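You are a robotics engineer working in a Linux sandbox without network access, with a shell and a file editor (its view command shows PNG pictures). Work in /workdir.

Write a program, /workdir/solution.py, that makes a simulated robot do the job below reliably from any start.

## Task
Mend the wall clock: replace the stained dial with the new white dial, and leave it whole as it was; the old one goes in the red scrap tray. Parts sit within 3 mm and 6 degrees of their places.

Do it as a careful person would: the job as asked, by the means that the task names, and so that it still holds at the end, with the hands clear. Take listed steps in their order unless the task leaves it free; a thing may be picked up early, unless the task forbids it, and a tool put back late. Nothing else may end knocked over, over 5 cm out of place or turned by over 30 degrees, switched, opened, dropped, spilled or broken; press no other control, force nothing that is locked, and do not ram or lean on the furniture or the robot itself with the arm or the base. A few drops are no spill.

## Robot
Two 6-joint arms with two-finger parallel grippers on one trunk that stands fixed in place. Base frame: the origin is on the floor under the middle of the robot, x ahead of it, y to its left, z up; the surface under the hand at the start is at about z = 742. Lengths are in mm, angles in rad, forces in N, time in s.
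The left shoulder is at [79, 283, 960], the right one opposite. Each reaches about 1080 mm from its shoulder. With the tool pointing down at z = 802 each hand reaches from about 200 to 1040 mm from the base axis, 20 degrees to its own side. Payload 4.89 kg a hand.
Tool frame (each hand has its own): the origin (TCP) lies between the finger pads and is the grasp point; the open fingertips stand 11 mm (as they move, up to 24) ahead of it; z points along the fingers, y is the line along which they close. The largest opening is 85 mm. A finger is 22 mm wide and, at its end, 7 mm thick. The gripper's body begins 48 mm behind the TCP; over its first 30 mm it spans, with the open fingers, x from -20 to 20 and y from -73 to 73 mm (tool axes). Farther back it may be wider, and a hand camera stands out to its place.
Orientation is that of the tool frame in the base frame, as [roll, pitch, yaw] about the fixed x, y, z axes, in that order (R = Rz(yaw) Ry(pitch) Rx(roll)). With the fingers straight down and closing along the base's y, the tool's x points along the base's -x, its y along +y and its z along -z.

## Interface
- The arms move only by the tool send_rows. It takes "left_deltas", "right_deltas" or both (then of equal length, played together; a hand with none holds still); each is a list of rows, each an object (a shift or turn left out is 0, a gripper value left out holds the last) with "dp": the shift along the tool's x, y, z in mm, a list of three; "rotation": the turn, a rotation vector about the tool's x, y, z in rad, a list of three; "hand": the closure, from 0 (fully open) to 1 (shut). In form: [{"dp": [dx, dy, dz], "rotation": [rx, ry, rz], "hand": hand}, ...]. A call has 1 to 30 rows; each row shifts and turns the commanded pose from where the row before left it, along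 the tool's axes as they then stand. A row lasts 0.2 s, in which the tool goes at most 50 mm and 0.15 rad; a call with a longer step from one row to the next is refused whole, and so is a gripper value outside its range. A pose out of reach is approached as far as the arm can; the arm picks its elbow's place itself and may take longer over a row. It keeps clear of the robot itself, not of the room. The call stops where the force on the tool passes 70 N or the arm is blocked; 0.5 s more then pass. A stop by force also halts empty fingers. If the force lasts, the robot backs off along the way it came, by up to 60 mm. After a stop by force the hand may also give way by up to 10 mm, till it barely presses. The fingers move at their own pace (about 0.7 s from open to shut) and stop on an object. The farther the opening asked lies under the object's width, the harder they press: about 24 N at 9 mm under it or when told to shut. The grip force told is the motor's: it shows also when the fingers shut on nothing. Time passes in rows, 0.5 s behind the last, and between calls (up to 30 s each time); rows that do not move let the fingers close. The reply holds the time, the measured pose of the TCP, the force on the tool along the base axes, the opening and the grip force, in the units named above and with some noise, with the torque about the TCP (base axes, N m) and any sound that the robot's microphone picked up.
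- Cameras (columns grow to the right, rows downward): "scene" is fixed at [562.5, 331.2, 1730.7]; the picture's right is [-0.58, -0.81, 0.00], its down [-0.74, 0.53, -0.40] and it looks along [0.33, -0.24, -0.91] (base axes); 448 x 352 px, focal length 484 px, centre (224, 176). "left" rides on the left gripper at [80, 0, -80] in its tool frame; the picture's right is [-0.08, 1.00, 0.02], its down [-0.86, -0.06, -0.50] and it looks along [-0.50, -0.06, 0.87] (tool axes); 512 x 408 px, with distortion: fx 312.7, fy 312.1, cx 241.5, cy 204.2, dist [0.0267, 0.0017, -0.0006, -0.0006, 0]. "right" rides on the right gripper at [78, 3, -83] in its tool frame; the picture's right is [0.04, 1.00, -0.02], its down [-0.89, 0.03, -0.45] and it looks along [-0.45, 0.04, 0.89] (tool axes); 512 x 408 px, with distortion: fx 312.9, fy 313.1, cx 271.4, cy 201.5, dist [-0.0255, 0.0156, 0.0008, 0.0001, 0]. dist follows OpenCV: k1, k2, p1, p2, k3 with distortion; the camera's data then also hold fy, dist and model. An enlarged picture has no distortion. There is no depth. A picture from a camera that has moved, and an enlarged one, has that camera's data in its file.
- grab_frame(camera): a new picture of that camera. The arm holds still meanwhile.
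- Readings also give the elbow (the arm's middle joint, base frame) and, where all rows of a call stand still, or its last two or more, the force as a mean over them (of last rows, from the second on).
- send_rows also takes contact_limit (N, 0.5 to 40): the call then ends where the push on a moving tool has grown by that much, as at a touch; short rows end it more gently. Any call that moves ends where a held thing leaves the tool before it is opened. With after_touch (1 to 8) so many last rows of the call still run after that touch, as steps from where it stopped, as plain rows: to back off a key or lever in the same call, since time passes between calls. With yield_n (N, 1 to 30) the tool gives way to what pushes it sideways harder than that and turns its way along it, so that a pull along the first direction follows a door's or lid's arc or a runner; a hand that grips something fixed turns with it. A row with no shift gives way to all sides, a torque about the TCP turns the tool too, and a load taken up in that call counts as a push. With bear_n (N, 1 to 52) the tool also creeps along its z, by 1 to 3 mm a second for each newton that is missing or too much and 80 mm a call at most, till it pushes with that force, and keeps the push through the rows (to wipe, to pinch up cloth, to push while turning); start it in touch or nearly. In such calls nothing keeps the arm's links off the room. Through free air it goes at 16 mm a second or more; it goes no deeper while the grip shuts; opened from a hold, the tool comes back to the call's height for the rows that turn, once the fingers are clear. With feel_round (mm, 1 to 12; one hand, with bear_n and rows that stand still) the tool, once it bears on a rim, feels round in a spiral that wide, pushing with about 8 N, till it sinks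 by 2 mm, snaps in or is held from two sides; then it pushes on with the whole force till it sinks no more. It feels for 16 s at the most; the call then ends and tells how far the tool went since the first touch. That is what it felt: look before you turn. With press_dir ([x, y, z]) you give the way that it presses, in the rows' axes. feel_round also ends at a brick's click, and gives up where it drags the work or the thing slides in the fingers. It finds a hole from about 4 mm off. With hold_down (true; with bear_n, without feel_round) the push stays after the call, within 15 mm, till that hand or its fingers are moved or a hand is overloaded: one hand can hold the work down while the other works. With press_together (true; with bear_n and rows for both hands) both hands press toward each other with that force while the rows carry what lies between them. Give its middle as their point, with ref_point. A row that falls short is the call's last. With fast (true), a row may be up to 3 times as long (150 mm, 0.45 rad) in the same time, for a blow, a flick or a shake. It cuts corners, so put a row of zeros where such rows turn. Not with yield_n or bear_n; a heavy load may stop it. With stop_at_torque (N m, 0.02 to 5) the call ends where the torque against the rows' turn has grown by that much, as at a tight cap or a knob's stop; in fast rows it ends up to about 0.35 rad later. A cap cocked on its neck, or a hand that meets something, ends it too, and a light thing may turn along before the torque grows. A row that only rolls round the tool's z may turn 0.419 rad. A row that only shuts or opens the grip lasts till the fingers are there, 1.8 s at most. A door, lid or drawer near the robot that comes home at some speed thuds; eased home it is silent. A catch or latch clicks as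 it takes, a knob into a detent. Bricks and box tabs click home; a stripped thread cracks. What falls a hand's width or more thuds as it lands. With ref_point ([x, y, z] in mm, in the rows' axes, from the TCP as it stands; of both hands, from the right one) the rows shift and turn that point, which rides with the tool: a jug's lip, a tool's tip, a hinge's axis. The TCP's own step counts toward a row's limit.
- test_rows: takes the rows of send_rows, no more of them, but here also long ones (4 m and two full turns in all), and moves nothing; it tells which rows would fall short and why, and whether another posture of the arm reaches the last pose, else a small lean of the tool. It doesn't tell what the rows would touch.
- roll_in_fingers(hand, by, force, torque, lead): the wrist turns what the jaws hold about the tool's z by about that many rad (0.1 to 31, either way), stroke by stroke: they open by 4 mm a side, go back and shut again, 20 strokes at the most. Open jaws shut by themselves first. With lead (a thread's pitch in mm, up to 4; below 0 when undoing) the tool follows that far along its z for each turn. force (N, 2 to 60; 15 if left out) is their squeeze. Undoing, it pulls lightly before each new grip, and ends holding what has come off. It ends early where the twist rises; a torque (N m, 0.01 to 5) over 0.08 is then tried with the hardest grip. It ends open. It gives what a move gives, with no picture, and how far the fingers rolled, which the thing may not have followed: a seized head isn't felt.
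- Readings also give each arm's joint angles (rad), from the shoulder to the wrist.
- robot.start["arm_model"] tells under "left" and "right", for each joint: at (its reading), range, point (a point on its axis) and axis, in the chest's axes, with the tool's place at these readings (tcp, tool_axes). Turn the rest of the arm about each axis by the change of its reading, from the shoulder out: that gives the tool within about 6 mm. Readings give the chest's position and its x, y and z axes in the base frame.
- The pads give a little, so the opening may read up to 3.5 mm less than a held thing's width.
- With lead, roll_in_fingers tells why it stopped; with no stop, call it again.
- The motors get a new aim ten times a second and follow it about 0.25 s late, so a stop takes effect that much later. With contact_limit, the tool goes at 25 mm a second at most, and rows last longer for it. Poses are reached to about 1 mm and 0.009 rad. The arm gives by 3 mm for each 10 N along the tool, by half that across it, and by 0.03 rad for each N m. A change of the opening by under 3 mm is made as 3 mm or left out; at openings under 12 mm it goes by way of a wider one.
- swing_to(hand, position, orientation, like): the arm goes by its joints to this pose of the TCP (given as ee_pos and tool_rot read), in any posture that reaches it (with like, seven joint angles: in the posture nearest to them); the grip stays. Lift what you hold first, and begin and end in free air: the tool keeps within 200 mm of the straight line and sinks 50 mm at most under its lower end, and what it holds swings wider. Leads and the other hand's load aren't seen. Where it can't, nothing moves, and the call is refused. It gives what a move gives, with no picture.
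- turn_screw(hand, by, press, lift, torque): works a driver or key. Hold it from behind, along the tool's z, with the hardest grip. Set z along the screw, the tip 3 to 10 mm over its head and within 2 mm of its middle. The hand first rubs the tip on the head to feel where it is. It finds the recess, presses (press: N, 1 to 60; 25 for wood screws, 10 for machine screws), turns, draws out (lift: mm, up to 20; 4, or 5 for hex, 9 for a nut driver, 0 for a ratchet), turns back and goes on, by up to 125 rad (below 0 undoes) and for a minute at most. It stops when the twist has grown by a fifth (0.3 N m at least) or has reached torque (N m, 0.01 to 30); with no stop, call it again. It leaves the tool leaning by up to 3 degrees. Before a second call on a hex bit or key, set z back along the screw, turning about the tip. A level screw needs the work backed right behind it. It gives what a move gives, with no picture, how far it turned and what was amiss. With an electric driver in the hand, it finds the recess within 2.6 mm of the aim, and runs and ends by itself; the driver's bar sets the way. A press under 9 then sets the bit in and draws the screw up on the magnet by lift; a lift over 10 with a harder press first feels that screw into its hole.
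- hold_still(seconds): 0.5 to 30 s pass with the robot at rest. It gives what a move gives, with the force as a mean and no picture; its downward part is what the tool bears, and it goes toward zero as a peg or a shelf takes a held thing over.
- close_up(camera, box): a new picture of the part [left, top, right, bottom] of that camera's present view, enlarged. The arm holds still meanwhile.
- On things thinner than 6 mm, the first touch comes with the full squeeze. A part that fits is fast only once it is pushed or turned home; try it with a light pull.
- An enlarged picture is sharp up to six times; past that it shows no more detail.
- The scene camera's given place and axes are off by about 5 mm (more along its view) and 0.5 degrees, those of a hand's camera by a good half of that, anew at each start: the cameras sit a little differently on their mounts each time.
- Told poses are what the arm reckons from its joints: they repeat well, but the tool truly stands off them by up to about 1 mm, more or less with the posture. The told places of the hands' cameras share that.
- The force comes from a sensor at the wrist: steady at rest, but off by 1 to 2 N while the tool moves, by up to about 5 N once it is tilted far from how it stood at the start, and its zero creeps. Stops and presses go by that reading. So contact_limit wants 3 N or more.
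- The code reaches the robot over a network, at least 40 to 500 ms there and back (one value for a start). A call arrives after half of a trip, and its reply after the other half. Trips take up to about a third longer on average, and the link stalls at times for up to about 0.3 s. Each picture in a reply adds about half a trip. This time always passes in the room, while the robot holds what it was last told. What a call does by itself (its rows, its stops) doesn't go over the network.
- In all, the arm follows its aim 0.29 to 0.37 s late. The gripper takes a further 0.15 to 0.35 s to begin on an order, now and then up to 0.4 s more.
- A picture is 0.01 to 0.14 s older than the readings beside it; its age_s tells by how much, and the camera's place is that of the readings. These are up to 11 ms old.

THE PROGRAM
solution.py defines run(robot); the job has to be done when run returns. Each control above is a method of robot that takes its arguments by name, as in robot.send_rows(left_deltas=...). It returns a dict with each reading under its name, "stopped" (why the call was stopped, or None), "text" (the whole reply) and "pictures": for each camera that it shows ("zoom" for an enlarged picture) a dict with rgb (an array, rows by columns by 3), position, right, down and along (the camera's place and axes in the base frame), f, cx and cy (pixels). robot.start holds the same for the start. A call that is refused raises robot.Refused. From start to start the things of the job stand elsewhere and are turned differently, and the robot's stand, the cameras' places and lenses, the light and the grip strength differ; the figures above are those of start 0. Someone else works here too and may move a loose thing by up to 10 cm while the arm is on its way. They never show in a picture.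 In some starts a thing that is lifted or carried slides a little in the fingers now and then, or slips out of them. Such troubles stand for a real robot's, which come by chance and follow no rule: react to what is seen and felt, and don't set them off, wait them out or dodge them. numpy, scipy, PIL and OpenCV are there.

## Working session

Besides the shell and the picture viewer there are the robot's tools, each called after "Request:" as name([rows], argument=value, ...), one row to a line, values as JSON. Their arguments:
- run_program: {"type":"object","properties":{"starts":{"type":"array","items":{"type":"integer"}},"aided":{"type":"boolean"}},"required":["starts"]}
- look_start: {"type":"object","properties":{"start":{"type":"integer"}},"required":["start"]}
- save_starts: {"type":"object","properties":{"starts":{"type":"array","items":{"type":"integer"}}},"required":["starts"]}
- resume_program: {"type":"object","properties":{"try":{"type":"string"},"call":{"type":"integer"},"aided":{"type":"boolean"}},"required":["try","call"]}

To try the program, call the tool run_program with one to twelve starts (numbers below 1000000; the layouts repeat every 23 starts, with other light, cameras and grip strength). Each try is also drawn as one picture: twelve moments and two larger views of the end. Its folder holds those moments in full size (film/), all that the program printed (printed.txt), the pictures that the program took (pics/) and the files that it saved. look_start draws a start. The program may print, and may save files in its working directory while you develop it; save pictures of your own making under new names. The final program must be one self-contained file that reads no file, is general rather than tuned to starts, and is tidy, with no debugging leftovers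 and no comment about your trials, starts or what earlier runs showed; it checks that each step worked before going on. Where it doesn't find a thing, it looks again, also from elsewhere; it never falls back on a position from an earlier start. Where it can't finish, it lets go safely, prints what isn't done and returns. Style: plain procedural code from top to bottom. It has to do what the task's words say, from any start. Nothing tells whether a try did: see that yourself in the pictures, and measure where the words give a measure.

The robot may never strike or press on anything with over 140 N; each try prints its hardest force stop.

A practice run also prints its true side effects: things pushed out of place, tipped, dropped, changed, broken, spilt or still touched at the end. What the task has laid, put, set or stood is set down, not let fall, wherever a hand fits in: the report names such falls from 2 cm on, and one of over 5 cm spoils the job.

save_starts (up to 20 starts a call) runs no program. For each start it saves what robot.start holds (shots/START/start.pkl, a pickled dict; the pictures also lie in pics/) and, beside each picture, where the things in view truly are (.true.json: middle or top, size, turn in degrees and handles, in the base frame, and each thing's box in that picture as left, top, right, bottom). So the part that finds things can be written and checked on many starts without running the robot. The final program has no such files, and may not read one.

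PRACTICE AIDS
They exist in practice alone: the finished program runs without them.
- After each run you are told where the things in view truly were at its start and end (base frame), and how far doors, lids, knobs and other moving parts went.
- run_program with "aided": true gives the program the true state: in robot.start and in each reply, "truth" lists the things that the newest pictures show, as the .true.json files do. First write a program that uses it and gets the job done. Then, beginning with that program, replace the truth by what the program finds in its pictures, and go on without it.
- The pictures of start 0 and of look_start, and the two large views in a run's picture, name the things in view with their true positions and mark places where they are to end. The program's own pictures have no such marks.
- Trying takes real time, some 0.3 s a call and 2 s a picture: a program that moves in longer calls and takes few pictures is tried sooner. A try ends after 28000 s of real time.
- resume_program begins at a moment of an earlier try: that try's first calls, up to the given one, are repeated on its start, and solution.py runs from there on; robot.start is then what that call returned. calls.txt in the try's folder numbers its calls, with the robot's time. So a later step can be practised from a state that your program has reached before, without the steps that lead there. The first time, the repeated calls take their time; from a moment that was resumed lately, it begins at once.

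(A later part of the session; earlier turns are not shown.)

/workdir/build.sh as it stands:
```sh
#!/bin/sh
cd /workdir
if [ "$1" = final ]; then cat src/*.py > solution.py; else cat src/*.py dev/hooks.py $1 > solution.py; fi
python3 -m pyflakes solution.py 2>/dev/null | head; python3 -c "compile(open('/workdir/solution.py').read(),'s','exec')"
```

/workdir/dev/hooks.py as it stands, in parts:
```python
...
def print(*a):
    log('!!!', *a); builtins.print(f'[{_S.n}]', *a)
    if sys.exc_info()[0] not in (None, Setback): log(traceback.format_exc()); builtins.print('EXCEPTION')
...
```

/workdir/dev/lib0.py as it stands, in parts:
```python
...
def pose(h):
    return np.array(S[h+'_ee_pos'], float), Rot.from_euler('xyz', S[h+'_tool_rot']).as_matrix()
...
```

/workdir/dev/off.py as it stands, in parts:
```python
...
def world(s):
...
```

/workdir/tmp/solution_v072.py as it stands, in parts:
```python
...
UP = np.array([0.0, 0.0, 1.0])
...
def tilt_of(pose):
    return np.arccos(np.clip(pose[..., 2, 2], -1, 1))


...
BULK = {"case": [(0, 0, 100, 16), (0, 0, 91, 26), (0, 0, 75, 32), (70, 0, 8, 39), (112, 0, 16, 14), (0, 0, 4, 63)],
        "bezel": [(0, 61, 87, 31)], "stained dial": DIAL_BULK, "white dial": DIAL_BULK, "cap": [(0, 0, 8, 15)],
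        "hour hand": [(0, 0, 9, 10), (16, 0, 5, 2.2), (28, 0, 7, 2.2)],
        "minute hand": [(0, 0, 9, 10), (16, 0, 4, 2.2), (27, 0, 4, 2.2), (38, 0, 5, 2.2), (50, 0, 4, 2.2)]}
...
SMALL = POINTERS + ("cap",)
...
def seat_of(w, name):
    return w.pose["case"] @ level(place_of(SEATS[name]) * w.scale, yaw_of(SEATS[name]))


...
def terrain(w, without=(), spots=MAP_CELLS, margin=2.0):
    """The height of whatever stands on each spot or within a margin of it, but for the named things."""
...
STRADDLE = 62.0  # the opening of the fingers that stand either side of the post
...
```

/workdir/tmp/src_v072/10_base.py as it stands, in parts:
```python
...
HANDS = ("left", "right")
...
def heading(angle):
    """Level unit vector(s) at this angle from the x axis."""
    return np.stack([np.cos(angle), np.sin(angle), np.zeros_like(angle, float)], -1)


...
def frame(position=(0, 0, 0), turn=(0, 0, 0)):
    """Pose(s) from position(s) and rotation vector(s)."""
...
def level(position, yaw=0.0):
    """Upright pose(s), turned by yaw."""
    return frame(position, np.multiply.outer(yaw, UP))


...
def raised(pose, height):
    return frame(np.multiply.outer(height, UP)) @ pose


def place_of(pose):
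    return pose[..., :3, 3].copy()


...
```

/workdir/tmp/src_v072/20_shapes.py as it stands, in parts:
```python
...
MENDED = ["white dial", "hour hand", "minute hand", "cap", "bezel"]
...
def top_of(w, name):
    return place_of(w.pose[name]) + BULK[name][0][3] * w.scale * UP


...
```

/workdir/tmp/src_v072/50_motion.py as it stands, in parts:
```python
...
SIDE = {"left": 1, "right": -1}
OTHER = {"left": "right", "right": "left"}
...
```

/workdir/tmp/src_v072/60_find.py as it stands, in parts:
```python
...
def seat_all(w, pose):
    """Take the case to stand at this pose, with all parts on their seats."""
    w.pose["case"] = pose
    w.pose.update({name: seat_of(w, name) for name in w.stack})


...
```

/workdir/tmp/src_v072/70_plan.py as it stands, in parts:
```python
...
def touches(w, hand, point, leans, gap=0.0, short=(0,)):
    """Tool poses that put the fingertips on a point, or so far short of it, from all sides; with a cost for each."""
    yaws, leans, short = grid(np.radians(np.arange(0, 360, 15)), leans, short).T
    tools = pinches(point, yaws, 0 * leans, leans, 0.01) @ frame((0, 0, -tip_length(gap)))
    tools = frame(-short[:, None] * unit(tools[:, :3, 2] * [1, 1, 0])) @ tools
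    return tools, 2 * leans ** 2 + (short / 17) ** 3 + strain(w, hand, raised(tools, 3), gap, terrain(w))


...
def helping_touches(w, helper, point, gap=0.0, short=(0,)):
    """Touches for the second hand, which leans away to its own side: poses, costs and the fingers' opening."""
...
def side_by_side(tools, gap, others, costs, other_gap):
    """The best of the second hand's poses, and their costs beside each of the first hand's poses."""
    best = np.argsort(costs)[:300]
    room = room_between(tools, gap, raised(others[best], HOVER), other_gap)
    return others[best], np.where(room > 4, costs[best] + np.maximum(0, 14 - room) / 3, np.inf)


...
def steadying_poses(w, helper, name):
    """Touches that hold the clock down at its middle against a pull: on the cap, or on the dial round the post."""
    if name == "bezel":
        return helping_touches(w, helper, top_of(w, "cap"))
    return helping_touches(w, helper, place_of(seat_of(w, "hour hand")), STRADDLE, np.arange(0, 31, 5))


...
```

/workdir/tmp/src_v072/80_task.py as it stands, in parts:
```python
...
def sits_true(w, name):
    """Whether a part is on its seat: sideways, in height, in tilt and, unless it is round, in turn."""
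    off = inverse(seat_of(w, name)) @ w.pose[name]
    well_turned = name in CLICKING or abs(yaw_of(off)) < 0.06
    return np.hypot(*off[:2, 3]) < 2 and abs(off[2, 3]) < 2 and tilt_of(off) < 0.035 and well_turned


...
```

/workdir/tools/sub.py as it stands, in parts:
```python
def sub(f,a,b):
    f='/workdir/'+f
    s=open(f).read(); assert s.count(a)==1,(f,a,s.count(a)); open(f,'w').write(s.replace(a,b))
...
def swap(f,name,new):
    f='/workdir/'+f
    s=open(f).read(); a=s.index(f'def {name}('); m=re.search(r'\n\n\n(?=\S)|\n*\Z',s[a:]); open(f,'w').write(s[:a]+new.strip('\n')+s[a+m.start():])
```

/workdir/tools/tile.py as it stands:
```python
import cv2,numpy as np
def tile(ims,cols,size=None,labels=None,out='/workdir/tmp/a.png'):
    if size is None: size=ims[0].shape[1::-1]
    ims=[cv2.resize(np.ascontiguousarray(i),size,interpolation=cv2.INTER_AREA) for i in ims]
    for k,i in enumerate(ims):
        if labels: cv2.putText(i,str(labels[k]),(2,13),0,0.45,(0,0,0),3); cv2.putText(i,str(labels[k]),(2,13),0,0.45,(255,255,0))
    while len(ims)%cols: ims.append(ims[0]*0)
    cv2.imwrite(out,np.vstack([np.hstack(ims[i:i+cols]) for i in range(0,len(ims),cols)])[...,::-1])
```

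```bash
cd /workdir && sed -n '683,750p;1416,1472p;1561,1633p' solution.py; cat dev/p1.py | head -60; ls shots | tr '\n' ' '
```

```text
def posture(w, hand, tools):
    """For tool poses: how far the arm stretches, the last joint's angle, and where the forearm ends."""
    x, z = tools[..., :3, 0], tools[..., :3, 2]
    wrist = place_of(tools) - TOOL_LENGTH * z - w.shoulder[hand]
    offset = SIDE[hand] * WRIST_OFFSET
    distance = np.hypot(wrist[..., 0], wrist[..., 1])
    pan = np.arctan2(wrist[..., 1], wrist[..., 0]) + np.arcsin(np.clip(offset / distance, -1, 1))
    across = heading(pan + np.pi / 2)
    link = unit(np.cross(z, across))
    forearm_end = wrist - WRIST_LINK * link + offset * across
    roll = np.arctan2((np.cross(x, link) * z).sum(-1), -(link * x).sum(-1))
    return np.linalg.norm(forearm_end, axis=-1), roll, forearm_end + w.shoulder[hand]


def gripper_points(gap):
    """Points on the outside of the fingers, the gripper's body and its camera, in the tool frame."""
    half, tip = gap / 2, tip_length(gap)
    points = np.vstack([grid((-11, 0, 11), (half, half + 7), (tip,)), grid((-8, 8), (half + 13,), (tip - 5,)),
                        grid((-19, 19), (half + 4, half + 30), (tip - 44,)),
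                        grid((-20, 20), (0, 30, 60 + gap / 7), (-50,)),
                        grid((-42, 42), (-30, 30), (-80,)), grid((62, 84, 106), (-24, 0, 24), (-68,))])
    return np.vstack([points, points * [1, -1, 1]])


def gripper_boxes(gap):
    """Boxes (low corner, high corner) round the gripper, its camera and the wrist, on the tool's +y side."""
    half, tip = gap / 2, tip_length(gap)
    sizes = ((11, half, half + 7, tip - 5, tip), (11, half, half + 14, tip - 24, tip - 5),
             (11, half, half + 14, tip - 40, tip - 24),
             (19, 0, half + 30, -44, tip - 40), (20, 0, 60 + gap / 7, -78, -44),
             (51, 0, 22, -190, -78), (40, 0, 40, -190, -78), (22, 0, 51, -190, -78), (58, 0, 58, -300, -190))
    return np.array([((-x, inner, back), (x, outer, front)) for x, inner, outer, back, front in sizes]
                    + [((40, 0, -120), (106, 24, -68))], np.float32)


def room_between(tools, gap, others, other_gap):
    """The least distance between the two grippers, by pose of the one and by pose of the other."""
    rooms = np.full((len(tools), len(others)), np.inf)
    between = inverse(tools)[:, None] @ others
    for poses, moved, fixed in ((between, other_gap, gap), (inverse(between), gap, other_gap)):
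        points = np.vstack([grid(np.linspace(x0, x1, 3), np.unique([-y1, -y0, y0, y1]), [front])
                            for (x0, y0, _), (x1, y1, front) in gripper_boxes(moved)])
        x, y, z = np.moveaxis(apply(poses.astype(np.float32), points.astype(np.float32)), 3, 0)
        folded = np.stack([x, np.abs(y), z])
        for low, high in gripper_boxes(fixed)[..., None, None, None]:
            rooms = np.minimum(rooms, np.sqrt(((folded - np.clip(folded, low, high)) ** 2).sum(0).min(2)))
    return rooms


def wall_room(w, hand, tools):
    """For tool poses: how much room the gripper, the wrist and the forearm leave to the wall."""
    wrist, forearm_end = place_of(tools @ frame((0, 0, -TOOL_LENGTH))), posture(w, hand, tools)[2]
    return np.min([inside_border(w.wall, middle) - radius
                   for middle, radius in ((place_of(tools), 120), (wrist, 65), (forearm_end, 65))], axis=0)


def strain(w, hand, tools, gap=None, heights=None):
    """A cost for each tool pose: infinite where it is out of reach, too near the wall or into the terrain."""
    (span, roll, _), room = posture(w, hand, tools), wall_room(w, hand, tools)
    costs = (np.maximum(0, span - 775) / 25 + np.maximum(0, span - 804) + np.maximum(0, 40 - room) / 20
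             + np.abs(roll) / 8 + np.maximum(0, np.abs(roll) - 2.5) * 4)
    good = (span < LONGEST_SPAN) & (span > 330) & (np.abs(roll) < WIDEST_ROLL) & (room > 0)
    if heights is not None:
        points = apply(tools[good], gripper_points(gap))
        good[good] = (points[..., 2] > map_value(heights, points) - 1).all(-1)
    return np.where(good, costs, np.inf)


def standing(w, name, grips):
    """By grip: the pose over the ground, as upright as the tool can lean, in which a part is let go; and its cost."""
    leaning = FINGERS_DOWN @ frame(turn=np.outer(np.arange(-0.6, 0.95, 0.1), [0, 1, 0]))
    poses = np.vstack([np.tile(np.eye(4), (1, len(grips), 1, 1)), leaning[:, None] @ inverse(grips)])
    poses[..., :3, 3] = 0
    tools = poses @ grips
    lowest = np.minimum(apply(poses, hull_of(w, name))[..., 2].min(-1),
                        apply(tools, gripper_points(WIDTH[name]))[..., 2].min(-1) - 0.5)
    costs = np.where(tools[..., 2, 2] < -0.55, 6 * tilt_of(poses) - lowest / 2, np.inf)
    return raised(poses, -lowest)[costs.argmin(0), np.arange(len(grips))], costs.min(0)


def touches(w, hand, point, leans, gap=0.0, short=(0,)):
    """Tool poses that put the fingertips on a point, or so far short of it, from all sides; with a cost for each."""
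    yaws, leans, short = grid(np.radians(np.arange(0, 360, 15)), leans, short).T
    tools = pinches(point, yaws, 0 * leans, leans, 0.01) @ frame((0, 0, -tip_length(gap)))
    tools = frame(-short[:, None] * unit(tools[:, :3, 2] * [1, 1, 0])) @ tools
    return tools, 2 * leans ** 2 + (short / 17) ** 3 + strain(w, hand, raised(tools, 3), gap, terrain(w))


def way_in(tools):
    """The poses by which the second hand comes in from its side to just over a pose."""
    over = raised(tools, HOVER)
    aside = frame(-50 * unit(over[..., :3, 2] * [1, 1, 0])) @ over @ frame((0, 0, -80))
    return [aside, over @ frame((0, 0, -45)), over]


def helping_touches(w, helper, point, gap=0.0, short=(0,)):
    """Touches for the second hand, which leans away to its own side: poses, costs and the fingers' opening."""
    tools, costs = touches(w, helper, point, np.r_[-9:-5, 6:12] / 10, gap, short)
    costs += 4 + 4 * SIDE[helper] * unit(tools[:, :3, 2] * [1, 1, 0]) @ heading(w.ahead + np.pi / 2)
    tips = grid((-11, 0, 11), np.outer((-1, 1), (gap / 2, gap / 2 + 7)).ravel(), tip_length(gap) - np.arange(0, 31, 6))
    points = apply(tools, np.vstack([tips, gripper_points(gap)]))
    over = points[..., 2] - terrain(w, (), points[..., :2], 3) - 0.25 * np.clip(points[..., 2] - point[2], 0, 28)
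    good = (over.min(1) > -1) & (wall_room(w, helper, way_in(tools)[0]) > 0)
    return tools, np.where(good, costs, np.inf), gap


def side_by_side(tools, gap, others, costs, other_gap):
    """The best of the second hand's poses, and their costs beside each of the first hand's poses."""
    best = np.argsort(costs)[:300]
    room = room_between(tools, gap, raised(others[best], HOVER), other_gap)
    return others[best], np.where(room > 4, costs[best] + np.maximum(0, 14 - room) / 3, np.inf)


def sits_fast(w, name):
    """Whether a part comes off the clock only while the other hand holds the rest down."""
    return name in w.stack and name in (*CLICKING, *w.stuck)


def steadying_poses(w, helper, name):
    """Touches that hold the clock down at its middle against a pull: on the cap, or on the dial round the post."""
    if name == "bezel":
        return helping_touches(w, helper, top_of(w, "cap"))
    return helping_touches(w, helper, place_of(seat_of(w, "hour hand")), STRADDLE, np.arange(0, 31, 5))


def touch(w, hand, tool):
    """Lower the fingers till they touch, which should be at this pose."""
    move(w, hand, [raised(tool, HOVER)], 4, contact_limit=5)
    settle(w, hand, raised(tool, HOVER))
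    if not follow(w, hand, [raised(tool, -7)], 1, contact_limit=4):
        raise Setback("the fingers did not meet the clock")


def bear(w, hand, force):
    """Press straight down with this force, till the hand is moved again."""
    send(w, hand, [{}] * 12, bear_n=force, press_dir=(-w.aim[hand][2, :3]).tolist(), hold_down=True)
    w.aim[hand] = raised(tool_pose(w, hand), -w.now[hand + "_force"][2] / ARM_STIFFNESS)


def lend_hand(w, helper, tool, gap):
    """Bring the second hand's fingers to touch the clock beside the first."""
    aside, *rest_of_way = way_in(tool)
    move(w, helper, route(w, helper, aside, 85), 40, gap)
    move(w, helper, rest_of_way, 5, contact_limit=8)
    touch(w, helper, tool)


def withdraw(w, helper):
    """Take the second hand off the clock and aside. Fingers that spring back may stop a move, which then goes on."""
    if apart(w.aim[helper], w.rest[helper]) > 5:
        aside, back, over = way_in(raised(tool_pose(w, helper), 2))
        for pose, step in ((over, 3), (back, 10), (aside, 15)):
            for _ in range(3):
                if "left the tool" not in (follow(w, helper, [pose], step) or ""):
                    break
        w.aim[helper] = tool_pose(w, helper)
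        rest(w, helper)


def pull_off(w, hand, name):
    """Pull the held part out of its catch, harder each time, while the other hand holds the clock down."""
    helper, start, slack = OTHER[hand], w.aim[hand], w.now[hand + "_force"][2]
    tools, costs, gap = steadying_poses(w, helper, name)
    tools, (costs,) = side_by_side(start[None], WIDTH[name], tools, costs, gap)
    pulls = [(hold, stretch, 2) for hold, stretch in (HUB_PULLS if name in SMALL else BEZEL_PULLS)]
    if name == "cap" and name in w.stuck:
        pulls = [(52, *TUGS[:w.stuck.count(name)][-1])]
    # Open fingers give way under much more than their own grip force.
    hardest, free = max(20, w.now[hand + "_grasp_force"]) if gap else np.inf, False
    try:
        if not np.isfinite(costs.min()):
            raise Setback("the other hand cannot hold the clock down")
        lend_hand(w, helper, tools[costs.argmin()], gap)
        for hold, stretch, step in pulls:
            bear(w, helper, min(hold, hardest))
            stopped = follow(w, hand, [raised(start, stretch)], step, fast=step > 50)
            eased = height_over(w, hand, start) > 4 and slack - w.now[hand + "_force"][2] < 5
            free = "pop" in w.heard or (eased and holding(w, hand))
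            if free or stopped:
                break
        if not free:
            w.stuck.append(name)
            raise Setback(f"the {name} did not come off")
    finally:
        if not free:
            follow(w, hand, [start if holding(w, hand) else w.aim[hand]], 2)
            set_gap(w, hand, opening(w, name))
        withdraw(w, helper)


def ease_off(w, hand, name):
    """Lift the held part a little way up the post. If the dial comes along under it, both are put back."""
    move(w, hand, [raised(w.aim[hand], 12)], 0.7)
    if name in POINTERS and w.stack[0] in DIALS and dial_has_risen(w, look(w, hand), 11):
        w.stuck.append(name)
        raise Setback(f"the dial came up with the {name}")


from off import *
import os,copy
def W(s):
    p=f'/workdir/tmp/w{s}.pkl'
    if not os.path.exists(p): w=world(s); w.last_view={}; pickle.dump(w,open(p,'wb'))
    return pickle.load(open(p,'rb'))
if __name__=='__main__':
  for s in map(int,sys.argv[1:]):
    w=W(s); print(s,place_of(w.pose['case'])[:2],end=' ')
    for name in ('bezel','cap'):
        t=time.time()
        try: hand,grip,g2,place=plan_move(w,name,'bench')
        except Setback as e: print('!!',e,end=' '); w.stack.remove(name); w.pose[name]=level((500,0,742)); continue
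        S=steadying_poses(w,OTHER[hand],name); tool=(w.pose[name]@grip)[None]
        P,(c,)=side_by_side(tool,WIDTH[name],*S); p=P[c.argmin()]
        at=apply(inverse(w.pose["case"])@p,np.array([[-10.5*np.sign(p[2,0]),0,tip_length(S[2])]]))[0]
        print(f'[{name} n{np.isfinite(S[1]).sum()} {hand[0]} mylean{grip[2,0]:.2f} c{c.min():.1f} lean{np.arcsin(p[2,0]):.1f} room{room_between(tool,WIDTH[name],p[None],S[2])[0,0]:.0f} r{np.hypot(*at[:2]):.0f} dir{np.degrees(np.arctan2(p[1,2],p[0,2])):.0f} span{posture(w,OTHER[hand],p)[0]:.0f} {time.time()-t:.1f}s]',end=' ')
        w.stack.remove(name); w.pose[name]=place
    print()
0 1 10 107 108 11 111 12 13 132 137 14 15 16 17 18 19 2 20 21 22 23 24 25 26 27 28 29 3 30 31 32 33 34 35 36 37 38 39 4 40 41 42 43 44 45 46 47 48 49 5 50 51 52 53 54 55 56 57 58 59 6 60 61 62 63 64 65 66 67 68 69 7 70 71 72 73 74 75 76 77 78 79 8 80 84 85 88 89 9 
```

```bash
cd /workdir && cmp solution.py tmp/solution_v072.py && cat > solution.py <<'E'
def run(robot):
    r = robot.start
    print('\n'.join(l for l in r['text'].split('\n') if not l.startswith(('chest', 'truth')) and 'joint' not in l and 'elbow' not in l)[:1200])
    raise RuntimeError("probe only")
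E
```

```text
(no output)
```

Request:
resume_program(try="073_start204", call=67)

```text
start 204: the program crashed; ended at 145 s after 0 calls; force stops 1, the hardest at 70 N; side effects: ck cap is still touched; picture: runs/074_start204/film.png
truly, at the start (base frame, mm): clock case middle [750.0, 239.0, 777.0], turned -73.0 degrees; white dial middle [929.0, 29.0, 755.0], turned 95.0 degrees; hour hand middle [741.0, 223.0, 785.0], turned -163.0 degrees; minute hand middle [758.0, 242.0, 794.0], turned -73.0 degrees; brass hand cap middle [737.0, 235.0, 807.0], turned -73.0 degrees; cream bezel middle [737.0, 235.0, 787.0], turned -73.0 degrees; stained dial middle [741.0, 237.0, 785.0], turned -73.0 degrees; scrap top [760.0, 506.0, 751.0], turned -55.0 degrees; green paint sample middle [713.0, -279.0, 767.0], turned -116.0 degrees; red scrap tray middle [760.0, 506.0, 759.0], turned -55.0 degrees
truly, at the end (base frame, mm): clock case middle [749.0, 240.0, 777.0], turned -72.0 degrees; white dial middle [929.0, 29.0, 755.0], turned 95.0 degrees; hour hand middle [740.0, 224.0, 785.0], turned -162.0 degrees; minute hand middle [756.0, 243.0, 794.0], turned -72.0 degrees; brass hand cap middle [736.0, 236.0, 812.0], turned -70.0 degrees; cream bezel middle [732.0, 20.0, 763.0], turned -73.0 degrees; stained dial middle [740.0, 237.0, 785.0], turned -72.0 degrees; scrap top [760.0, 506.0, 751.0], turned -55.0 degrees; red scrap tray middle [760.0, 506.0, 759.0], turned -55.0 degrees; leaflet middle [1123.0, 403.0, 880.0], turned -78.0 degrees
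time: 145.2
left_ee_pos: [734.7, 239.8, 831.9]
left_tool_rot: [-3.137, 0.293, 1.871]
left_force: [1.4, -0.4, -0.2]
left_torque: [0.08, 0.16, -0.03]
left_finger_gap: 14.8
left_grasp_force: 74.7
right_ee_pos: [738.3, 211.6, 801.0]
right_tool_rot: [3.131, 0.718, -1.567]
right_force: [1.4, 0.1, 1.3]
right_torque: [-0.09, 0.18, 0.13]
right_finger_gap: 60.3
right_grasp_force: 0.3
heard: pop
stops so far: 1, the hardest at 70 N
stopped in row 3 (right hand): the force on the tool passed its limit at 70 N (the readings are from after the stop); the commanded pose is now the measured one
Traceback (most recent call last):
  File "solution.py", line 4, in run
    raise RuntimeError("probe only")
RuntimeError: probe only
```

Request:
resume_program(try="073_start204", call=344)

```text
start 204: the program crashed; ended at 706 s after 0 calls; force stops 1, the hardest at 70 N; side effects: ck case is still touched; ck dial is still touched; ck bezel was dropped, not set down; picture: runs/075_start204/film.png
truly, at the start (base frame, mm): clock case middle [750.0, 239.0, 777.0], turned -73.0 degrees; white dial middle [929.0, 29.0, 755.0], turned 95.0 degrees; hour hand middle [741.0, 223.0, 785.0], turned -163.0 degrees; minute hand middle [758.0, 242.0, 794.0], turned -73.0 degrees; brass hand cap middle [737.0, 235.0, 807.0], turned -73.0 degrees; cream bezel middle [737.0, 235.0, 787.0], turned -73.0 degrees; stained dial middle [741.0, 237.0, 785.0], turned -73.0 degrees; scrap top [760.0, 506.0, 751.0], turned -55.0 degrees; green paint sample middle [713.0, -279.0, 767.0], turned -116.0 degrees; red scrap tray middle [760.0, 506.0, 759.0], turned -55.0 degrees
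truly, at the end (base frame, mm): clock case middle [752.0, 223.0, 777.0], turned -71.0 degrees; white dial middle [744.0, 219.0, 785.0], turned -70.0 degrees; hour hand middle [744.0, 206.0, 785.0], turned -160.0 degrees; minute hand middle [759.0, 225.0, 794.0], turned -71.0 degrees; brass hand cap middle [739.0, 218.0, 807.0], turned -70.0 degrees; cream bezel middle [760.0, 185.0, 790.0], turned -58.0 degrees; stained dial middle [758.0, 514.0, 759.0], turned -56.0 degrees; scrap top [760.0, 506.0, 751.0], turned -55.0 degrees; red scrap tray middle [760.0, 506.0, 759.0], turned -55.0 degrees; leaflet middle [1123.0, 403.0, 880.0], turned -78.0 degrees; fern stamp middle [852.0, -248.0, 760.0], turned 60.0 degrees
time: 705.4
left_ee_pos: [738.6, 303.1, 795.0]
left_tool_rot: [3.136, 0.002, -3.137]
left_force: [0.3, -1.0, 5.5]
left_mean force: [-0.41, -0.97, 5.6]
left_still pressing with: 6
left_torque: [0.12, 0.1, -0.02]
left_finger_gap: 0.0
left_grasp_force: 59.9
right_ee_pos: [733.1, 166.7, 805.4]
right_tool_rot: [3.138, 0.601, -1.309]
right_force: [0.3, 0.3, 5.7]
right_mean force: [0.96, 0.47, 2.84]
right_still pressing with: 6
right_torque: [-0.07, 0.24, 0.13]
right_finger_gap: 0.0
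right_grasp_force: 64.6
stops so far: 1, the hardest at 70 N
Traceback (most recent call last):
  File "solution.py", line 4, in run
    raise RuntimeError("probe only")
RuntimeError: probe only
```

```bash
cd /workdir && ./build.sh final && cmp solution.py tmp/solution_v072.py; cat dev/off.py | head -70; ls tmp/w*.pkl | tr '\n' ' '; nproc
```

```text
import sys,glob,pickle,json,time; sys.path[:0]=['/workdir/tools']
from tile import tile
for f in sorted(glob.glob('/workdir/src/*.py')): exec(compile(open(f).read(),f,'exec'))
np.set_printoptions(precision=2,suppress=True,linewidth=200)
def shot(s):
    st=pickle.load(open(f'/workdir/shots/{s}/start.pkl','rb')); T={}
    for f in glob.glob(f'/workdir/shots/{s}/pics/*.true.json'):
        for t in json.load(open(f))['things']: T[t['name']]=t
    w=SimpleNamespace(now=st,tweak={c:np.eye(4) for c in('scene','left','right')},mount={},scale=1.0,pose={},stack=[],last_view={},bench=742.,held={})
    return w,{c:make_view(w,c,st['pictures'][c]) for c in('scene','left','right')},T
def draw(w,view,items,k=2):
    im=cv2.resize((view.rgb*(0.6+0.4*view.clear[...,None])+(1-view.clear[...,None])*[0,0,50]).astype(np.uint8),None,fx=k,fy=k)
    for shape,pose in items:
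        M=to_camera(w,view,pose); e=outline(shape,place_of(inverse(M)))
        for u in np.clip(pixels(view,apply(M,e[:,:3])),-999,9999): cv2.circle(im,tuple(np.round((u*k+(k-1)/2)*16).astype(int).tolist()),26,(0,255,255),-1,cv2.LINE_AA,4)
    return im
class Trace:
    def __init__(s, d):
        d='/workdir/runs/'+d; f=open(d+'/trace.pkl','rb'); s.views={}; s.calls=[]
        while True:
            try: r=pickle.load(f)
            except Exception: break
            if r[0]=='view': s.views[r[1]]=r
            else: s.calls.append(r)
    def view(s,i,pose=None,clear=None):
        r=s.views[i]; dec=lambda b:cv2.imdecode(np.frombuffer(b,np.uint8),-1).astype(np.float32)
        v=SimpleNamespace(**r[4],rgb=dec(r[5]),clear=dec(clear or r[7])/255,fields={}); v.n=r[2]; v.camera=r[3]; v.truth=r[6]
        if pose is not None: v.pose=pose
        return v
    def heavy(s,x):
        if isinstance(x,tuple) and len(x) and isinstance(x[0],str) and x[0]=='view': return s.view(*x[1:])
        if isinstance(x,tuple) and len(x) and isinstance(x[0],str) and x[0]=='packed': return cv2.imdecode(np.frombuffer(x[1],np.uint8),-1).astype(float)
        if isinstance(x,list): return [s.heavy(v) for v in x]
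        if isinstance(x,dict): return {k:s.heavy(v) for k,v in x.items()}
        return x.copy() if isinstance(x,np.ndarray) else x
    def state(s,c):
        w=SimpleNamespace(**s.heavy(c[3])); w.n=c[2]; w.trace=s
        return (w,*s.heavy(c[4]))
    def each(s,name,n=None):
        for c in s.calls:
            if c[1]==name and n in (None,c[2]): yield s.state(c)
    def at(s,name,n=None): return next(s.each(name,n))
def _next(w,zoom):
    for i,r in w.trace.views.items():
        if r[2]>w.n and (r[4]['dist'] is None and r[4]['fx']>500 or r[4]['dist'] is None and r[3]!='scene')==zoom:
            w.n=r[2]; return w.trace.view(i)
def look(w,camera):
    w.last_view[camera]=_next(w,False); return w.last_view[camera]
def look_closely(w,camera,points): return _next(w,True)
def true_pose(v,n):
    t=v.truth[n]; a=np.radians(t['yaw']+90)
    return level(np.array([*t['centre'][:2],t['foot_top_z'][0]])-(n!='tray')*heading(a)*(t['size'][1]-t['size'][0])/2,a)
def world(s):
    w0,V,T=shot(s); t=time.time()
    w=new_world(SimpleNamespace(start=w0.now)); w.mount=w0.mount; seat_all(w,np.eye(4))
    for h in HANDS: align_to_fingers(w,h,[V[h]])
    ok=spot_clock(w,V['scene']); e=place_of(w.pose['case'])[:2]-T['cream bezel']['centre'][:2]; es=w.scale-T['cream bezel']['size'][0]/174
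    w.scale=T['clock case']['size'][1]/229.3; w.bench=T['clock case']['foot_top_z'][0]
    w.pose['case']=level((*T['cream bezel']['centre'][:2],w.bench),np.radians(T['clock case']['yaw']+90)); w.pose.update({n:seat_of(w,n) for n in w.stack})
    w.ahead=bearing(place_of(w.pose['case']))
    w.main = min(HANDS, key=lambda hand: np.linalg.norm(place_of(w.pose["case"]) - w.shoulder[hand]))
    align_scene_camera(w,V['scene']); map_bench(w,list(V.values()))
    ok2=spot_tray(w,V['scene']) or spot_tray(w,V['left'])
    tr=T.get('scrap'); d=T['white dial']; y=np.radians(d['yaw']+90)
    w.pose['white dial']=level(np.array([*d['centre'][:2],w.bench])-5*heading(y),y)
    map_bench(w,list(V.values()))
    return w
tmp/w0.pkl tmp/w1.pkl tmp/w10.pkl tmp/w11.pkl tmp/w12.pkl tmp/w13.pkl tmp/w14.pkl tmp/w15.pkl tmp/w16.pkl tmp/w17.pkl tmp/w18.pkl tmp/w19.pkl tmp/w2.pkl tmp/w20.pkl tmp/w21.pkl tmp/w22.pkl tmp/w3.pkl tmp/w38.pkl tmp/w4.pkl tmp/w42.pkl tmp/w44.pkl tmp/w49.pkl tmp/w5.pkl tmp/w6.pkl tmp/w63.pkl tmp/w7.pkl tmp/w8.pkl tmp/w84.pkl tmp/w9.pkl 2
```

```bash
cd /workdir && cat > dev/r1.py <<'E'
import sys; sys.path.insert(0,'/workdir/dev')
from p1 import *
def plan(w,hand,turn):
    helper, top = OTHER[hand], top_of(w, 'bezel')
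    across = 70*w.scale*heading(w.ahead + turn*SIDE[hand])
    tools, costs = touches(w, hand, top + across, (-0.2, 0, 0.2, 0.4, 0.6))
    H=helping_touches(w, helper, top - across)
    others, pairs = side_by_side(tools, 0, *H)
    return np.isfinite(costs).sum(), np.isfinite(H[1]).sum(), (costs+pairs.min(1)).min()
if __name__=='__main__':
  for s in map(int,sys.argv[1:]):
    w=world(s); w.stack=list(MENDED); seat_all(w,w.pose['case'])
    print(s,place_of(w.pose['case'])[:2].round(),f'{w.scale:.2f} ahead {w.ahead:.2f}',end=' ')
    for hand in HANDS:
        print(hand[0]+('*' if hand==w.main else ' '),end=' ')
        for turn in (0.9,1.2,1.5,1.8):
            a,b,c=plan(w,hand,turn); print(f'[{a} {b} {c:.1f}]',end='')
    print(flush=True)
E
sed -n '613,630p' solution.py; (timeout 560 python3 dev/r1.py 20 0 1 2 3 4 5 6 7 8 9 10 > tmp/a.txt 2>&1 & timeout 560 python3 dev/r1.py 11 12 13 14 15 16 17 18 19 21 22 > tmp/b.txt 2>&1; wait); cat tmp/a.txt tmp/b.txt
```

```text
def terrain(w, without=(), spots=MAP_CELLS, margin=2.0):
    """The height of whatever stands on each spot or within a margin of it, but for the named things."""
    heights = w.bench + map_value(w.clutter, spots) * ("clutter" not in without)
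    for name, pose in w.pose.items():
        if name in without:
            continue
        if name == "tray":
            outside = (np.abs((spots - pose[:2, 3]) @ pose[:2, :2]) - w.tray_size / 2).max(-1)
            on_rim = outside > -TRAY_WALL - 2 - margin
            heights = np.maximum(heights, (outside < 1 + margin) * (w.bench + np.where(on_rim, TRAY_RIM, TRAY_FLOOR)))
            continue
        for (_, inner, _, _), middle, outer, height in zip(BULK[name], *bulk_of(w, name, pose)):
            distance = np.linalg.norm(spots - middle[:2], axis=-1)
            top = middle[2] + max(0, height * pose[2, 2]) + outer * np.sin(tilt_of(pose))
            heights = np.maximum(heights, (distance > inner * w.scale - margin) * (distance < outer + margin) * top)
    return heights


20 [737. 236.] 0.94 ahead 0.31 l* [115 115 0.9][115 110 0.9][115 107 0.9][115 97 0.9]r  [17 209 1.7][33 203 1.5][43 195 1.0][73 189 1.0]
0 [854.  44.] 1.05 ahead 0.05 l* [77 125 1.0][91 121 0.9][99 111 0.9][102 104 0.9]r  [33 122 1.5][68 110 1.0][79 100 1.0][89 92 0.9]
1 [890. 165.] 1.04 ahead 0.18 l* [81 88 1.0][96 78 1.2][99 74 1.5][102 60 2.0]r  [1 138 4.2][3 130 2.7][8 119 1.9][12 109 1.9]
2 [821. -47.] 0.97 ahead -0.06 l  [70 156 1.0][81 148 1.0][95 141 0.9][96 130 0.9]r* [97 121 0.9][101 108 0.9][103 100 0.9][109 91 0.9]
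3 [849. 141.] 0.96 ahead 0.16 l* [94 104 0.9][97 98 0.9][103 96 0.9][105 82 1.2]r  [9 158 2.0][12 139 1.7][27 126 1.5][36 118 1.2]
4 [841. 129.] 1.06 ahead 0.15 l* [94 115 0.9][98 106 0.9][103 96 0.9][105 92 0.9]r  [12 154 1.9][22 140 1.5][34 131 1.3][67 117 1.0]
5 [769. 165.] 0.94 ahead 0.21 l* [107 126 0.9][112 121 0.9][111 112 0.9][110 105 0.9]r  [35 182 1.5][68 175 1.0][79 164 1.0][89 152 0.9]
6 [803. 122.] 0.99 ahead 0.15 l* [102 124 0.9][105 118 0.9][107 112 0.9][110 100 0.9]r  [34 160 1.5][65 150 1.0][72 130 1.0][84 116 0.9]
7 [847. 167.] 1.07 ahead 0.19 l* [99 103 0.9][105 97 1.0][108 86 1.0][109 74 1.3]r  [6 129 2.2][10 110 2.1][16 100 1.7][31 88 1.7]
8 [803. 170.] 1.06 ahead 0.21 l* [108 115 0.9][110 110 0.9][114 98 0.9][114 92 1.0]r  [14 184 1.9][27 178 1.5][40 163 1.1][73 147 1.0]
9 [737. 224.] 1.00 ahead 0.30 l* [115 120 0.9][115 114 0.9][115 107 0.9][115 103 0.9]r  [24 211 1.5][38 204 1.4][68 198 1.0][78 191 1.0]
10 [722. 254.] 0.95 ahead 0.34 l* [115 114 0.9][115 110 0.9][115 104 0.9][115 97 0.9]r  [15 213 1.8][31 207 1.5][41 201 1.0][73 197 1.0]
11 [806. 245.] 0.99 ahead 0.30 l* [111 90 1.0][113 91 1.0][115 81 1.3][115 68 1.5]r  [4 184 3.2][9 176 2.4][12 161 1.9][18 151 1.8]
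12 [849. -13.] 0.99 ahead -0.02 l  [68 139 1.0][78 134 1.0][89 124 0.9][97 115 0.9]r* [72 111 1.0][84 97 1.0][97 92 0.9][101 85 0.9]
13 [860.  52.] 0.94 ahead 0.06 l* [79 119 1.0][89 114 0.9][97 110 0.9][101 102 0.9]r  [30 129 1.5][39 118 1.1][73 107 1.0][81 100 1.0]
14 [788. -11.] 1.01 ahead -0.01 l  [97 162 0.9][101 157 0.9][104 145 0.9][109 135 0.9]r* [100 142 0.9][103 131 0.9][109 119 0.9][109 107 0.9]
15 [632. 354.] 1.00 ahead 0.51 l* [115 110 0.9][113 106 0.9][111 97 1.0][108 85 1.0]r  [12 132 2.1][15 126 1.7][31 124 1.5][41 135 1.0]
16 [ 770. -218.] 1.07 ahead -0.28 l  [12 203 1.9][23 199 1.5][37 191 1.3][70 182 1.0]r* [115 110 0.9][115 103 0.9][115 101 0.9][115 83 1.0]
17 [854. -76.] 0.99 ahead -0.09 l  [22 146 1.5][34 138 1.4][66 130 1.0][74 122 1.0]r* [82 96 1.0][93 91 0.9][95 80 0.9][100 71 0.9]
18 [852. -39.] 1.02 ahead -0.05 l  [36 142 1.5][70 138 1.0][79 127 1.0][93 115 0.9]r* [78 108 1.0][89 99 0.9][99 92 0.9][101 83 0.9]
19 [ 763. -406.] 1.07 ahead -0.49 l  [0 212 inf][0 206 inf][0 201 inf][1 197 12.8]r* [115 42 2.4][115 32 3.0][115 20 4.0][115 5 5.7]
21 [818. 219.] 0.93 ahead 0.26 l* [109 90 1.0][111 91 1.0][113 91 1.1][115 71 1.4]r  [5 143 2.8][10 131 2.6][14 115 2.4][23 101 2.0]
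22 [878.  82.] 1.06 ahead 0.09 l* [72 114 1.0][82 103 1.0][94 96 0.9][96 84 1.1]r  [11 125 2.0][20 113 1.6][35 103 1.5][64 92 1.0]
```

```bash
cd /workdir && sed -n '225,238p;607,612p;1776,1782p' solution.py; grep -n "^BULK" -A6 solution.py; grep -n "^SEATS\|^TOPS\|^HEIGHT" -A2 solution.py; cat > dev/r2.py <<'E'
import sys; sys.path.insert(0,'/workdir/dev')
from r1 import *
w=world(20); w.stack=list(MENDED); seat_all(w,w.pose['case']); seat=w.pose['bezel'].copy()
for dz in (-1,0,1,2):
    for tilt in (0,0.01,0.02,0.03,0.04,0.05):
        w.pose['bezel']=raised(seat,dz)@frame(turn=(tilt,0,0))
        print(dz,tilt,sits_true(w,'bezel'),plan(w,'left',1.2))
E
python3 dev/r2.py
```

```text
def seat_of(w, name):
    return w.pose["case"] @ level(place_of(SEATS[name]) * w.scale, yaw_of(SEATS[name]))


def top_of(w, name):
    return place_of(w.pose[name]) + BULK[name][0][3] * w.scale * UP


def tip_length(gap):
    """How far the fingertips stand ahead of the TCP at this opening."""
    return np.sqrt(57.15 ** 2 - (gap / 2 - 5.7) ** 2) - 33.2


# ---------------------------------------------------------------- pictures
def bulk_of(w, name, poses):
    """A part's rings at these poses: the middles of their bases, their outer radii and their heights."""
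    x, _, radii, heights = np.array(BULK[name], float).T * w.scale
    return apply(poses, np.outer(x, [1, 0, 0])), radii, heights


def sits_true(w, name):
    """Whether a part is on its seat: sideways, in height, in tilt and, unless it is round, in turn."""
    off = inverse(seat_of(w, name)) @ w.pose[name]
    well_turned = name in CLICKING or abs(yaw_of(off)) < 0.06
    return np.hypot(*off[:2, 3]) < 2 and abs(off[2, 3]) < 2 and tilt_of(off) < 0.035 and well_turned


165:BULK = {"case": [(0, 0, 100, 16), (0, 0, 91, 26), (0, 0, 75, 32), (70, 0, 8, 39), (112, 0, 16, 14), (0, 0, 4, 63)],
166-        "bezel": [(0, 61, 87, 31)], "stained dial": DIAL_BULK, "white dial": DIAL_BULK, "cap": [(0, 0, 8, 15)],
167-        "hour hand": [(0, 0, 9, 10), (16, 0, 5, 2.2), (28, 0, 7, 2.2)],
168-        "minute hand": [(0, 0, 9, 10), (16, 0, 4, 2.2), (27, 0, 4, 2.2), (38, 0, 5, 2.2), (50, 0, 4, 2.2)]}
169-DIALS = ("stained dial", "white dial")
170-POINTERS = ("hour hand", "minute hand")
171-SMALL = POINTERS + ("cap",)
161:SEATS = {"stained dial": level(32 * UP), "white dial": level(32 * UP), "hour hand": level(35 * UP, -np.pi / 2),
162-         "minute hand": level(45 * UP), "cap": level(55.7 * UP), "bezel": level(26 * UP)}
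163-# The room that a thing takes, as upright rings (x, inner radius, outer radius, height), the main one first.
-1 0 True (np.int64(115), np.int64(110), np.float64(0.9015455820177757))
-1 0.01 True (np.int64(115), np.int64(0), np.float64(inf))
-1 0.02 True (np.int64(115), np.int64(0), np.float64(inf))
-1 0.03 True (np.int64(115), np.int64(0), np.float64(inf))
-1 0.04 False (np.int64(115), np.int64(0), np.float64(inf))
-1 0.05 False (np.int64(0), np.int64(0), np.float64(inf))
0 0 True (np.int64(115), np.int64(110), np.float64(0.9015455820177757))
0 0.01 True (np.int64(115), np.int64(0), np.float64(inf))
0 0.02 True (np.int64(115), np.int64(0), np.float64(inf))
0 0.03 True (np.int64(115), np.int64(0), np.float64(inf))
0 0.04 False (np.int64(115), np.int64(0), np.float64(inf))
0 0.05 False (np.int64(0), np.int64(0), np.float64(inf))
1 0 True (np.int64(115), np.int64(110), np.float64(0.9015455820177757))
1 0.01 True (np.int64(115), np.int64(0), np.float64(inf))
1 0.02 True (np.int64(115), np.int64(0), np.float64(inf))
1 0.03 True (np.int64(115), np.int64(0), np.float64(inf))
1 0.04 False (np.int64(115), np.int64(0), np.float64(inf))
1 0.05 False (np.int64(0), np.int64(0), np.float64(inf))
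2 0 False (np.int64(115), np.int64(110), np.float64(0.9015455820177757))
2 0.01 False (np.int64(115), np.int64(0), np.float64(inf))
2 0.02 False (np.int64(115), np.int64(0), np.float64(inf))
2 0.03 False (np.int64(115), np.int64(0), np.float64(inf))
2 0.04 False (np.int64(115), np.int64(0), np.float64(inf))
2 0.05 False (np.int64(0), np.int64(0), np.float64(inf))
```

```bash
cd /workdir && ls runs/073_start204/pics/*.png | sed 's/.*\///' | tail -32 | tr '\n' ' '; cat tools/tile.py
```

```text
230_zoom.png 239_left.png 240_zoom.png 242_left.png 243_zoom.png 251_left.png 252_zoom.png 259_left.png 260_zoom.png 273_left.png 281_left.png 288_left.png 291_left.png 311_left.png 312_zoom.png 314_left.png 315_zoom.png 318_left.png 319_zoom.png 321_left.png 322_zoom.png 324_left.png 345_left.png 352_left.png 354_left.png 373_left.png 380_left.png 401_left.png 402_left.png 404_left.png 405_left.png 406_left.png import cv2,numpy as np
def tile(ims,cols,size=None,labels=None,out='/workdir/tmp/a.png'):
    if size is None: size=ims[0].shape[1::-1]
    ims=[cv2.resize(np.ascontiguousarray(i),size,interpolation=cv2.INTER_AREA) for i in ims]
    for k,i in enumerate(ims):
        if labels: cv2.putText(i,str(labels[k]),(2,13),0,0.45,(0,0,0),3); cv2.putText(i,str(labels[k]),(2,13),0,0.45,(255,255,0))
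    while len(ims)%cols: ims.append(ims[0]*0)
    cv2.imwrite(out,np.vstack([np.hstack(ims[i:i+cols]) for i in range(0,len(ims),cols)])[...,::-1])
```

```bash
cd /workdir && grep -n "^HOVER" solution.py; sed -n '892,903p;990,1022p;1272,1288p' solution.py; grep -n "does not sit true" src/*.py; cat tools/sub.py
```

```text
1348:HOVER = 4.0  # the height from which fingers feel their way down
def set_clock(w, pose):
    """Take the case to stand at this pose, and what is on it to have moved along."""
    change = pose @ inverse(w.pose["case"])
    for name in ["case"] + w.stack:
        w.pose[name] = change @ w.pose[name]


def seat_all(w, pose):
    """Take the case to stand at this pose, with all parts on their seats."""
    w.pose["case"] = pose
    w.pose.update({name: seat_of(w, name) for name in w.stack})

def track_clock(w, views):
    """Update the clock's pose from these pictures, the first of them a wide one. Returns whether it is now known."""
    shape, before, was_known = clock_shape(w), w.pose["case"], w.clock_known
    w.clock_known = False
    for reach, spacing, needed in ((4, 2, FAIR_MARK), (140, 4, FAIR_MARK), (300, 4, GOOD_MARK)):
        seeds = scatter(before, reach, spacing)
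        for name in ("bezel", *DIALS):
            if whereabouts(w, name) in ("bench", "tray"):
                seeds = seeds[apart(seeds, w.pose[name]) > 50]
        pose, mark = search(w, views[:1], shape, seeds, spacing, [2, 2, 0, 0, 0, 0], tries=1 + reach // 40)
        if mark > needed:
            break
    else:
        return False
    if in_sight(w, views[0], pose, 63 * UP[None]):
        set_clock(w, refine(w, views, shape, pose, [1, 1, 0, 0, 0, 0]))
        w.clock_known = read_clock_turn(w, views) or (was_known and apart(pose, before) < 2.5)
        set_clock(w, refine(w, views, shape, w.pose["case"], [1, 1, 0, 0, 0, 0]))
    elif apart(pose, before) < 4:
        w.clock_known = was_known
    else:
        set_clock(w, pose)
    return w.clock_known


def read_pointers(w, view):
    """Update where the pointers on the clock point, as far as this picture shows them."""
    for name in set(w.stack) & set(POINTERS):
        pose, mark = read_blade(w, [view], clock_shape(w, name), w.pose[name])
        if mark > GOOD_MARK and in_sight(w, view, w.pose[name], blade_of(SHAPES[name])) > 0.7:
            w.pose[name] = pose


def locate(w, hand, name):
    """Find a thing: from where the hand is, then from other places."""
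    view = look(w, hand)
    if name not in ("tray", "case", *w.stack):
        if find_lying(w, hand, view, name) or find_again(w, hand, name):
            return
        raise Setback(f"the {name} was not found")
    for distance, turn in ((280, 0), (260, -1.5), (260, 1.5), (380, 0), (200, 0)):
        if name == "tray" and track_tray(w, view):
            return
        if name != "tray" and track_clock(w, [view]):
            read_pointers(w, view)
            return
        view = go_and_see(w, hand, place_of(w.pose[name]), distance, w.ahead + np.pi + turn)
    raise Setback(f"the {name} was not found")


src/80_task.py:261:        raise Setback(f"the {name} does not sit true")
def sub(f,a,b):
    f='/workdir/'+f
    s=open(f).read(); assert s.count(a)==1,(f,a,s.count(a)); open(f,'w').write(s.replace(a,b))
import re
def swap(f,name,new):
    f='/workdir/'+f
    s=open(f).read(); a=s.index(f'def {name}('); m=re.search(r'\n\n\n(?=\S)|\n*\Z',s[a:]); open(f,'w').write(s[:a]+new.strip('\n')+s[a+m.start():])
```

```bash
cd /workdir && cat > dev/r3.py <<'E'
import sys; sys.path.insert(0,'/workdir/dev')
from r1 import *
for s in (20,19):
  w=world(s); w.stack=list(MENDED[:-1]); seat_all(w,w.pose['case']); w.pose['bezel']=level((400,0,742)); w.pose['stained dial']=level((400,300,742)); seat=w.pose['white dial'].copy()
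  for dz in (-1,0,0.5,1,1.9):
    w.pose['white dial']=raised(seat,dz)
    print(s,dz,np.isfinite(steadying_poses(w,OTHER[w.main],'cap')[1]).sum())
E
python3 dev/r3.py
```

```text
20 -1 330
20 0 312
20 0.5 312
20 1 0
20 1.9 0
19 -1 33
19 0 29
19 0.5 29
19 1 0
19 1.9 0
```

```bash
cd /workdir && grep -n "top_of\|^DIAL_BULK" solution.py; sed -n '199,211p' solution.py
```

```text
164:DIAL_BULK = [(0, 60, 65, 16), (0, 0, 62, 3), (69, 0, 6, 3)]
229:def top_of(w, name):
1469:        return helping_touches(w, helper, top_of(w, "cap"))
1804:    helper, top = OTHER[hand], top_of(w, name)
def clock_shape(w, seen=None):
    """The case with all that is on it; with `seen`, only that part's edges, in its own frame."""
    edges, tubes, walls = [], [], []
    for name in ["case"] + w.stack:
        shape, pose = SHAPES[name], inverse(w.pose[seen or "case"]) @ w.pose[name]
        pose[:3, 3] /= w.scale
        tubes.append(shape.tubes + [0, 0, pose[2, 3], pose[2, 3]])
        if seen in (None, name):
            points, tangents = apply(pose, shape.edges[:, :3]), shape.edges[:, 3:6] @ pose[:3, :3].T
            edges.append(np.c_[points, tangents, shape.edges[:, 6]])
            walls.append(shape.walls + [0, pose[2, 3], pose[2, 3]])
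    return make_shape(edges, np.vstack(tubes), np.vstack(walls))
```

```bash
cd /workdir && grep -ln "^def top_of\|^def steadying_poses" src/*.py && python3 - <<'E'
import sys,glob; sys.path.insert(0,'/workdir/tools')
from sub import *
def where(n): return [f[9:] for f in glob.glob('/workdir/src/*.py') if f'def {n}(' in open(f).read()][0]
swap(where('top_of'),'top_of','''
def top_of(w, name):
    """The point over a part's middle that is level with the highest point of its rim."""
    _, _, radius, height = BULK[name][0]
    return place_of(w.pose[name]) + (height + radius * np.sin(tilt_of(w.pose[name]))) * w.scale * UP
''')
sub(where('steadying_poses'),'''    return helping_touches(w, helper, place_of(seat_of(w, "hour hand")), STRADDLE, np.arange(0, 31, 5))
''','''    middle = place_of(w.pose["case"])[:2]
    dial_level = terrain(w, ("clutter", *SMALL), middle[None] + [STRADDLE / 2, 0])
    return helping_touches(w, helper, np.r_[middle, dial_level], STRADDLE, np.arange(0, 31, 5))
''')
E
cat > dev/r3.py <<'E'
import sys; sys.path.insert(0,'/workdir/dev')
from r1 import *
for s in (20,19,15,0):
  w=world(s); h=w.main
  w.stack.remove('bezel'); w.pose['bezel']=level((400,0,742))
  a=steadying_poses(w,OTHER[h],'cap'); b=helping_touches(w, OTHER[h], place_of(seat_of(w, "hour hand")), STRADDLE, np.arange(0, 31, 5))
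  print(s,'nominal same',np.abs(a[0]-b[0]).max()<1e-6,(np.isfinite(a[1])==np.isfinite(b[1])).all())
  w.stack=list(MENDED[:-1]); seat_all(w,w.pose['case']); w.pose['stained dial']=level((400,300,742)); seat=w.pose['white dial'].copy()
  out=[]
  for dz,t in ((-1,0),(0,0),(1,0),(1.9,0),(0,0.02),(1.9,0.034)):
    w.pose['white dial']=raised(seat,dz)@frame(turn=(t,0,0)); out.append(int(np.isfinite(steadying_poses(w,OTHER[h],'cap')[1]).sum()))
  print('  straddle',out)
  w.stack=list(MENDED); seat_all(w,w.pose['case']); seat=w.pose['bezel'].copy(); out=[]
  for dz,t in ((0,0),(0,0.01),(-1.9,0.02),(1.9,0.034)):
    w.pose['bezel']=raised(seat,dz)@frame(turn=(t,0,0)); out.append([round(float(x),1) for x in plan(w,h,1.2)])
  print('  press',out)
E
python3 dev/r3.py; ./build.sh final; diff tmp/solution_v072.py solution.py; awk 'length>120' solution.py | wc -l
```

```text
src/20_shapes.py
src/70_plan.py
20 nominal same True True
  straddle [312, 312, 326, 376, 326, 378]
  press [[115.0, 110.0, 0.9], [115.0, 110.0, 0.9], [115.0, 110.0, 0.9], [115.0, 110.0, 0.9]]
19 nominal same True True
  straddle [29, 29, 29, 29, 29, 29]
  press [[115.0, 32.0, 3.0], [115.0, 32.0, 3.0], [115.0, 32.0, 3.0], [115.0, 32.0, 3.0]]
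15 nominal same True True
  straddle [389, 396, 406, 481, 406, 489]
  press [[113.0, 106.0, 0.9], [113.0, 106.0, 0.9], [113.0, 106.0, 0.9], [113.0, 106.0, 0.9]]
0 nominal same True True
  straddle [304, 310, 318, 404, 318, 418]
  press [[91.0, 121.0, 0.9], [91.0, 121.0, 0.9], [91.0, 121.0, 0.9], [89.0, 121.0, 0.9]]
230c230,232
<     return place_of(w.pose[name]) + BULK[name][0][3] * w.scale * UP
---
>     """The point over a part's middle that is level with the highest point of its rim."""
>     _, _, radius, height = BULK[name][0]
>     return place_of(w.pose[name]) + (height + radius * np.sin(tilt_of(w.pose[name]))) * w.scale * UP
1470c1472,1474
<     return helping_touches(w, helper, place_of(seat_of(w, "hour hand")), STRADDLE, np.arange(0, 31, 5))
---
>     middle = place_of(w.pose["case"])[:2]
>     dial_level = terrain(w, ("clutter", *SMALL), middle[None] + [STRADDLE / 2, 0])
>     return helping_touches(w, helper, np.r_[middle, dial_level], STRADDLE, np.arange(0, 31, 5))
0
```

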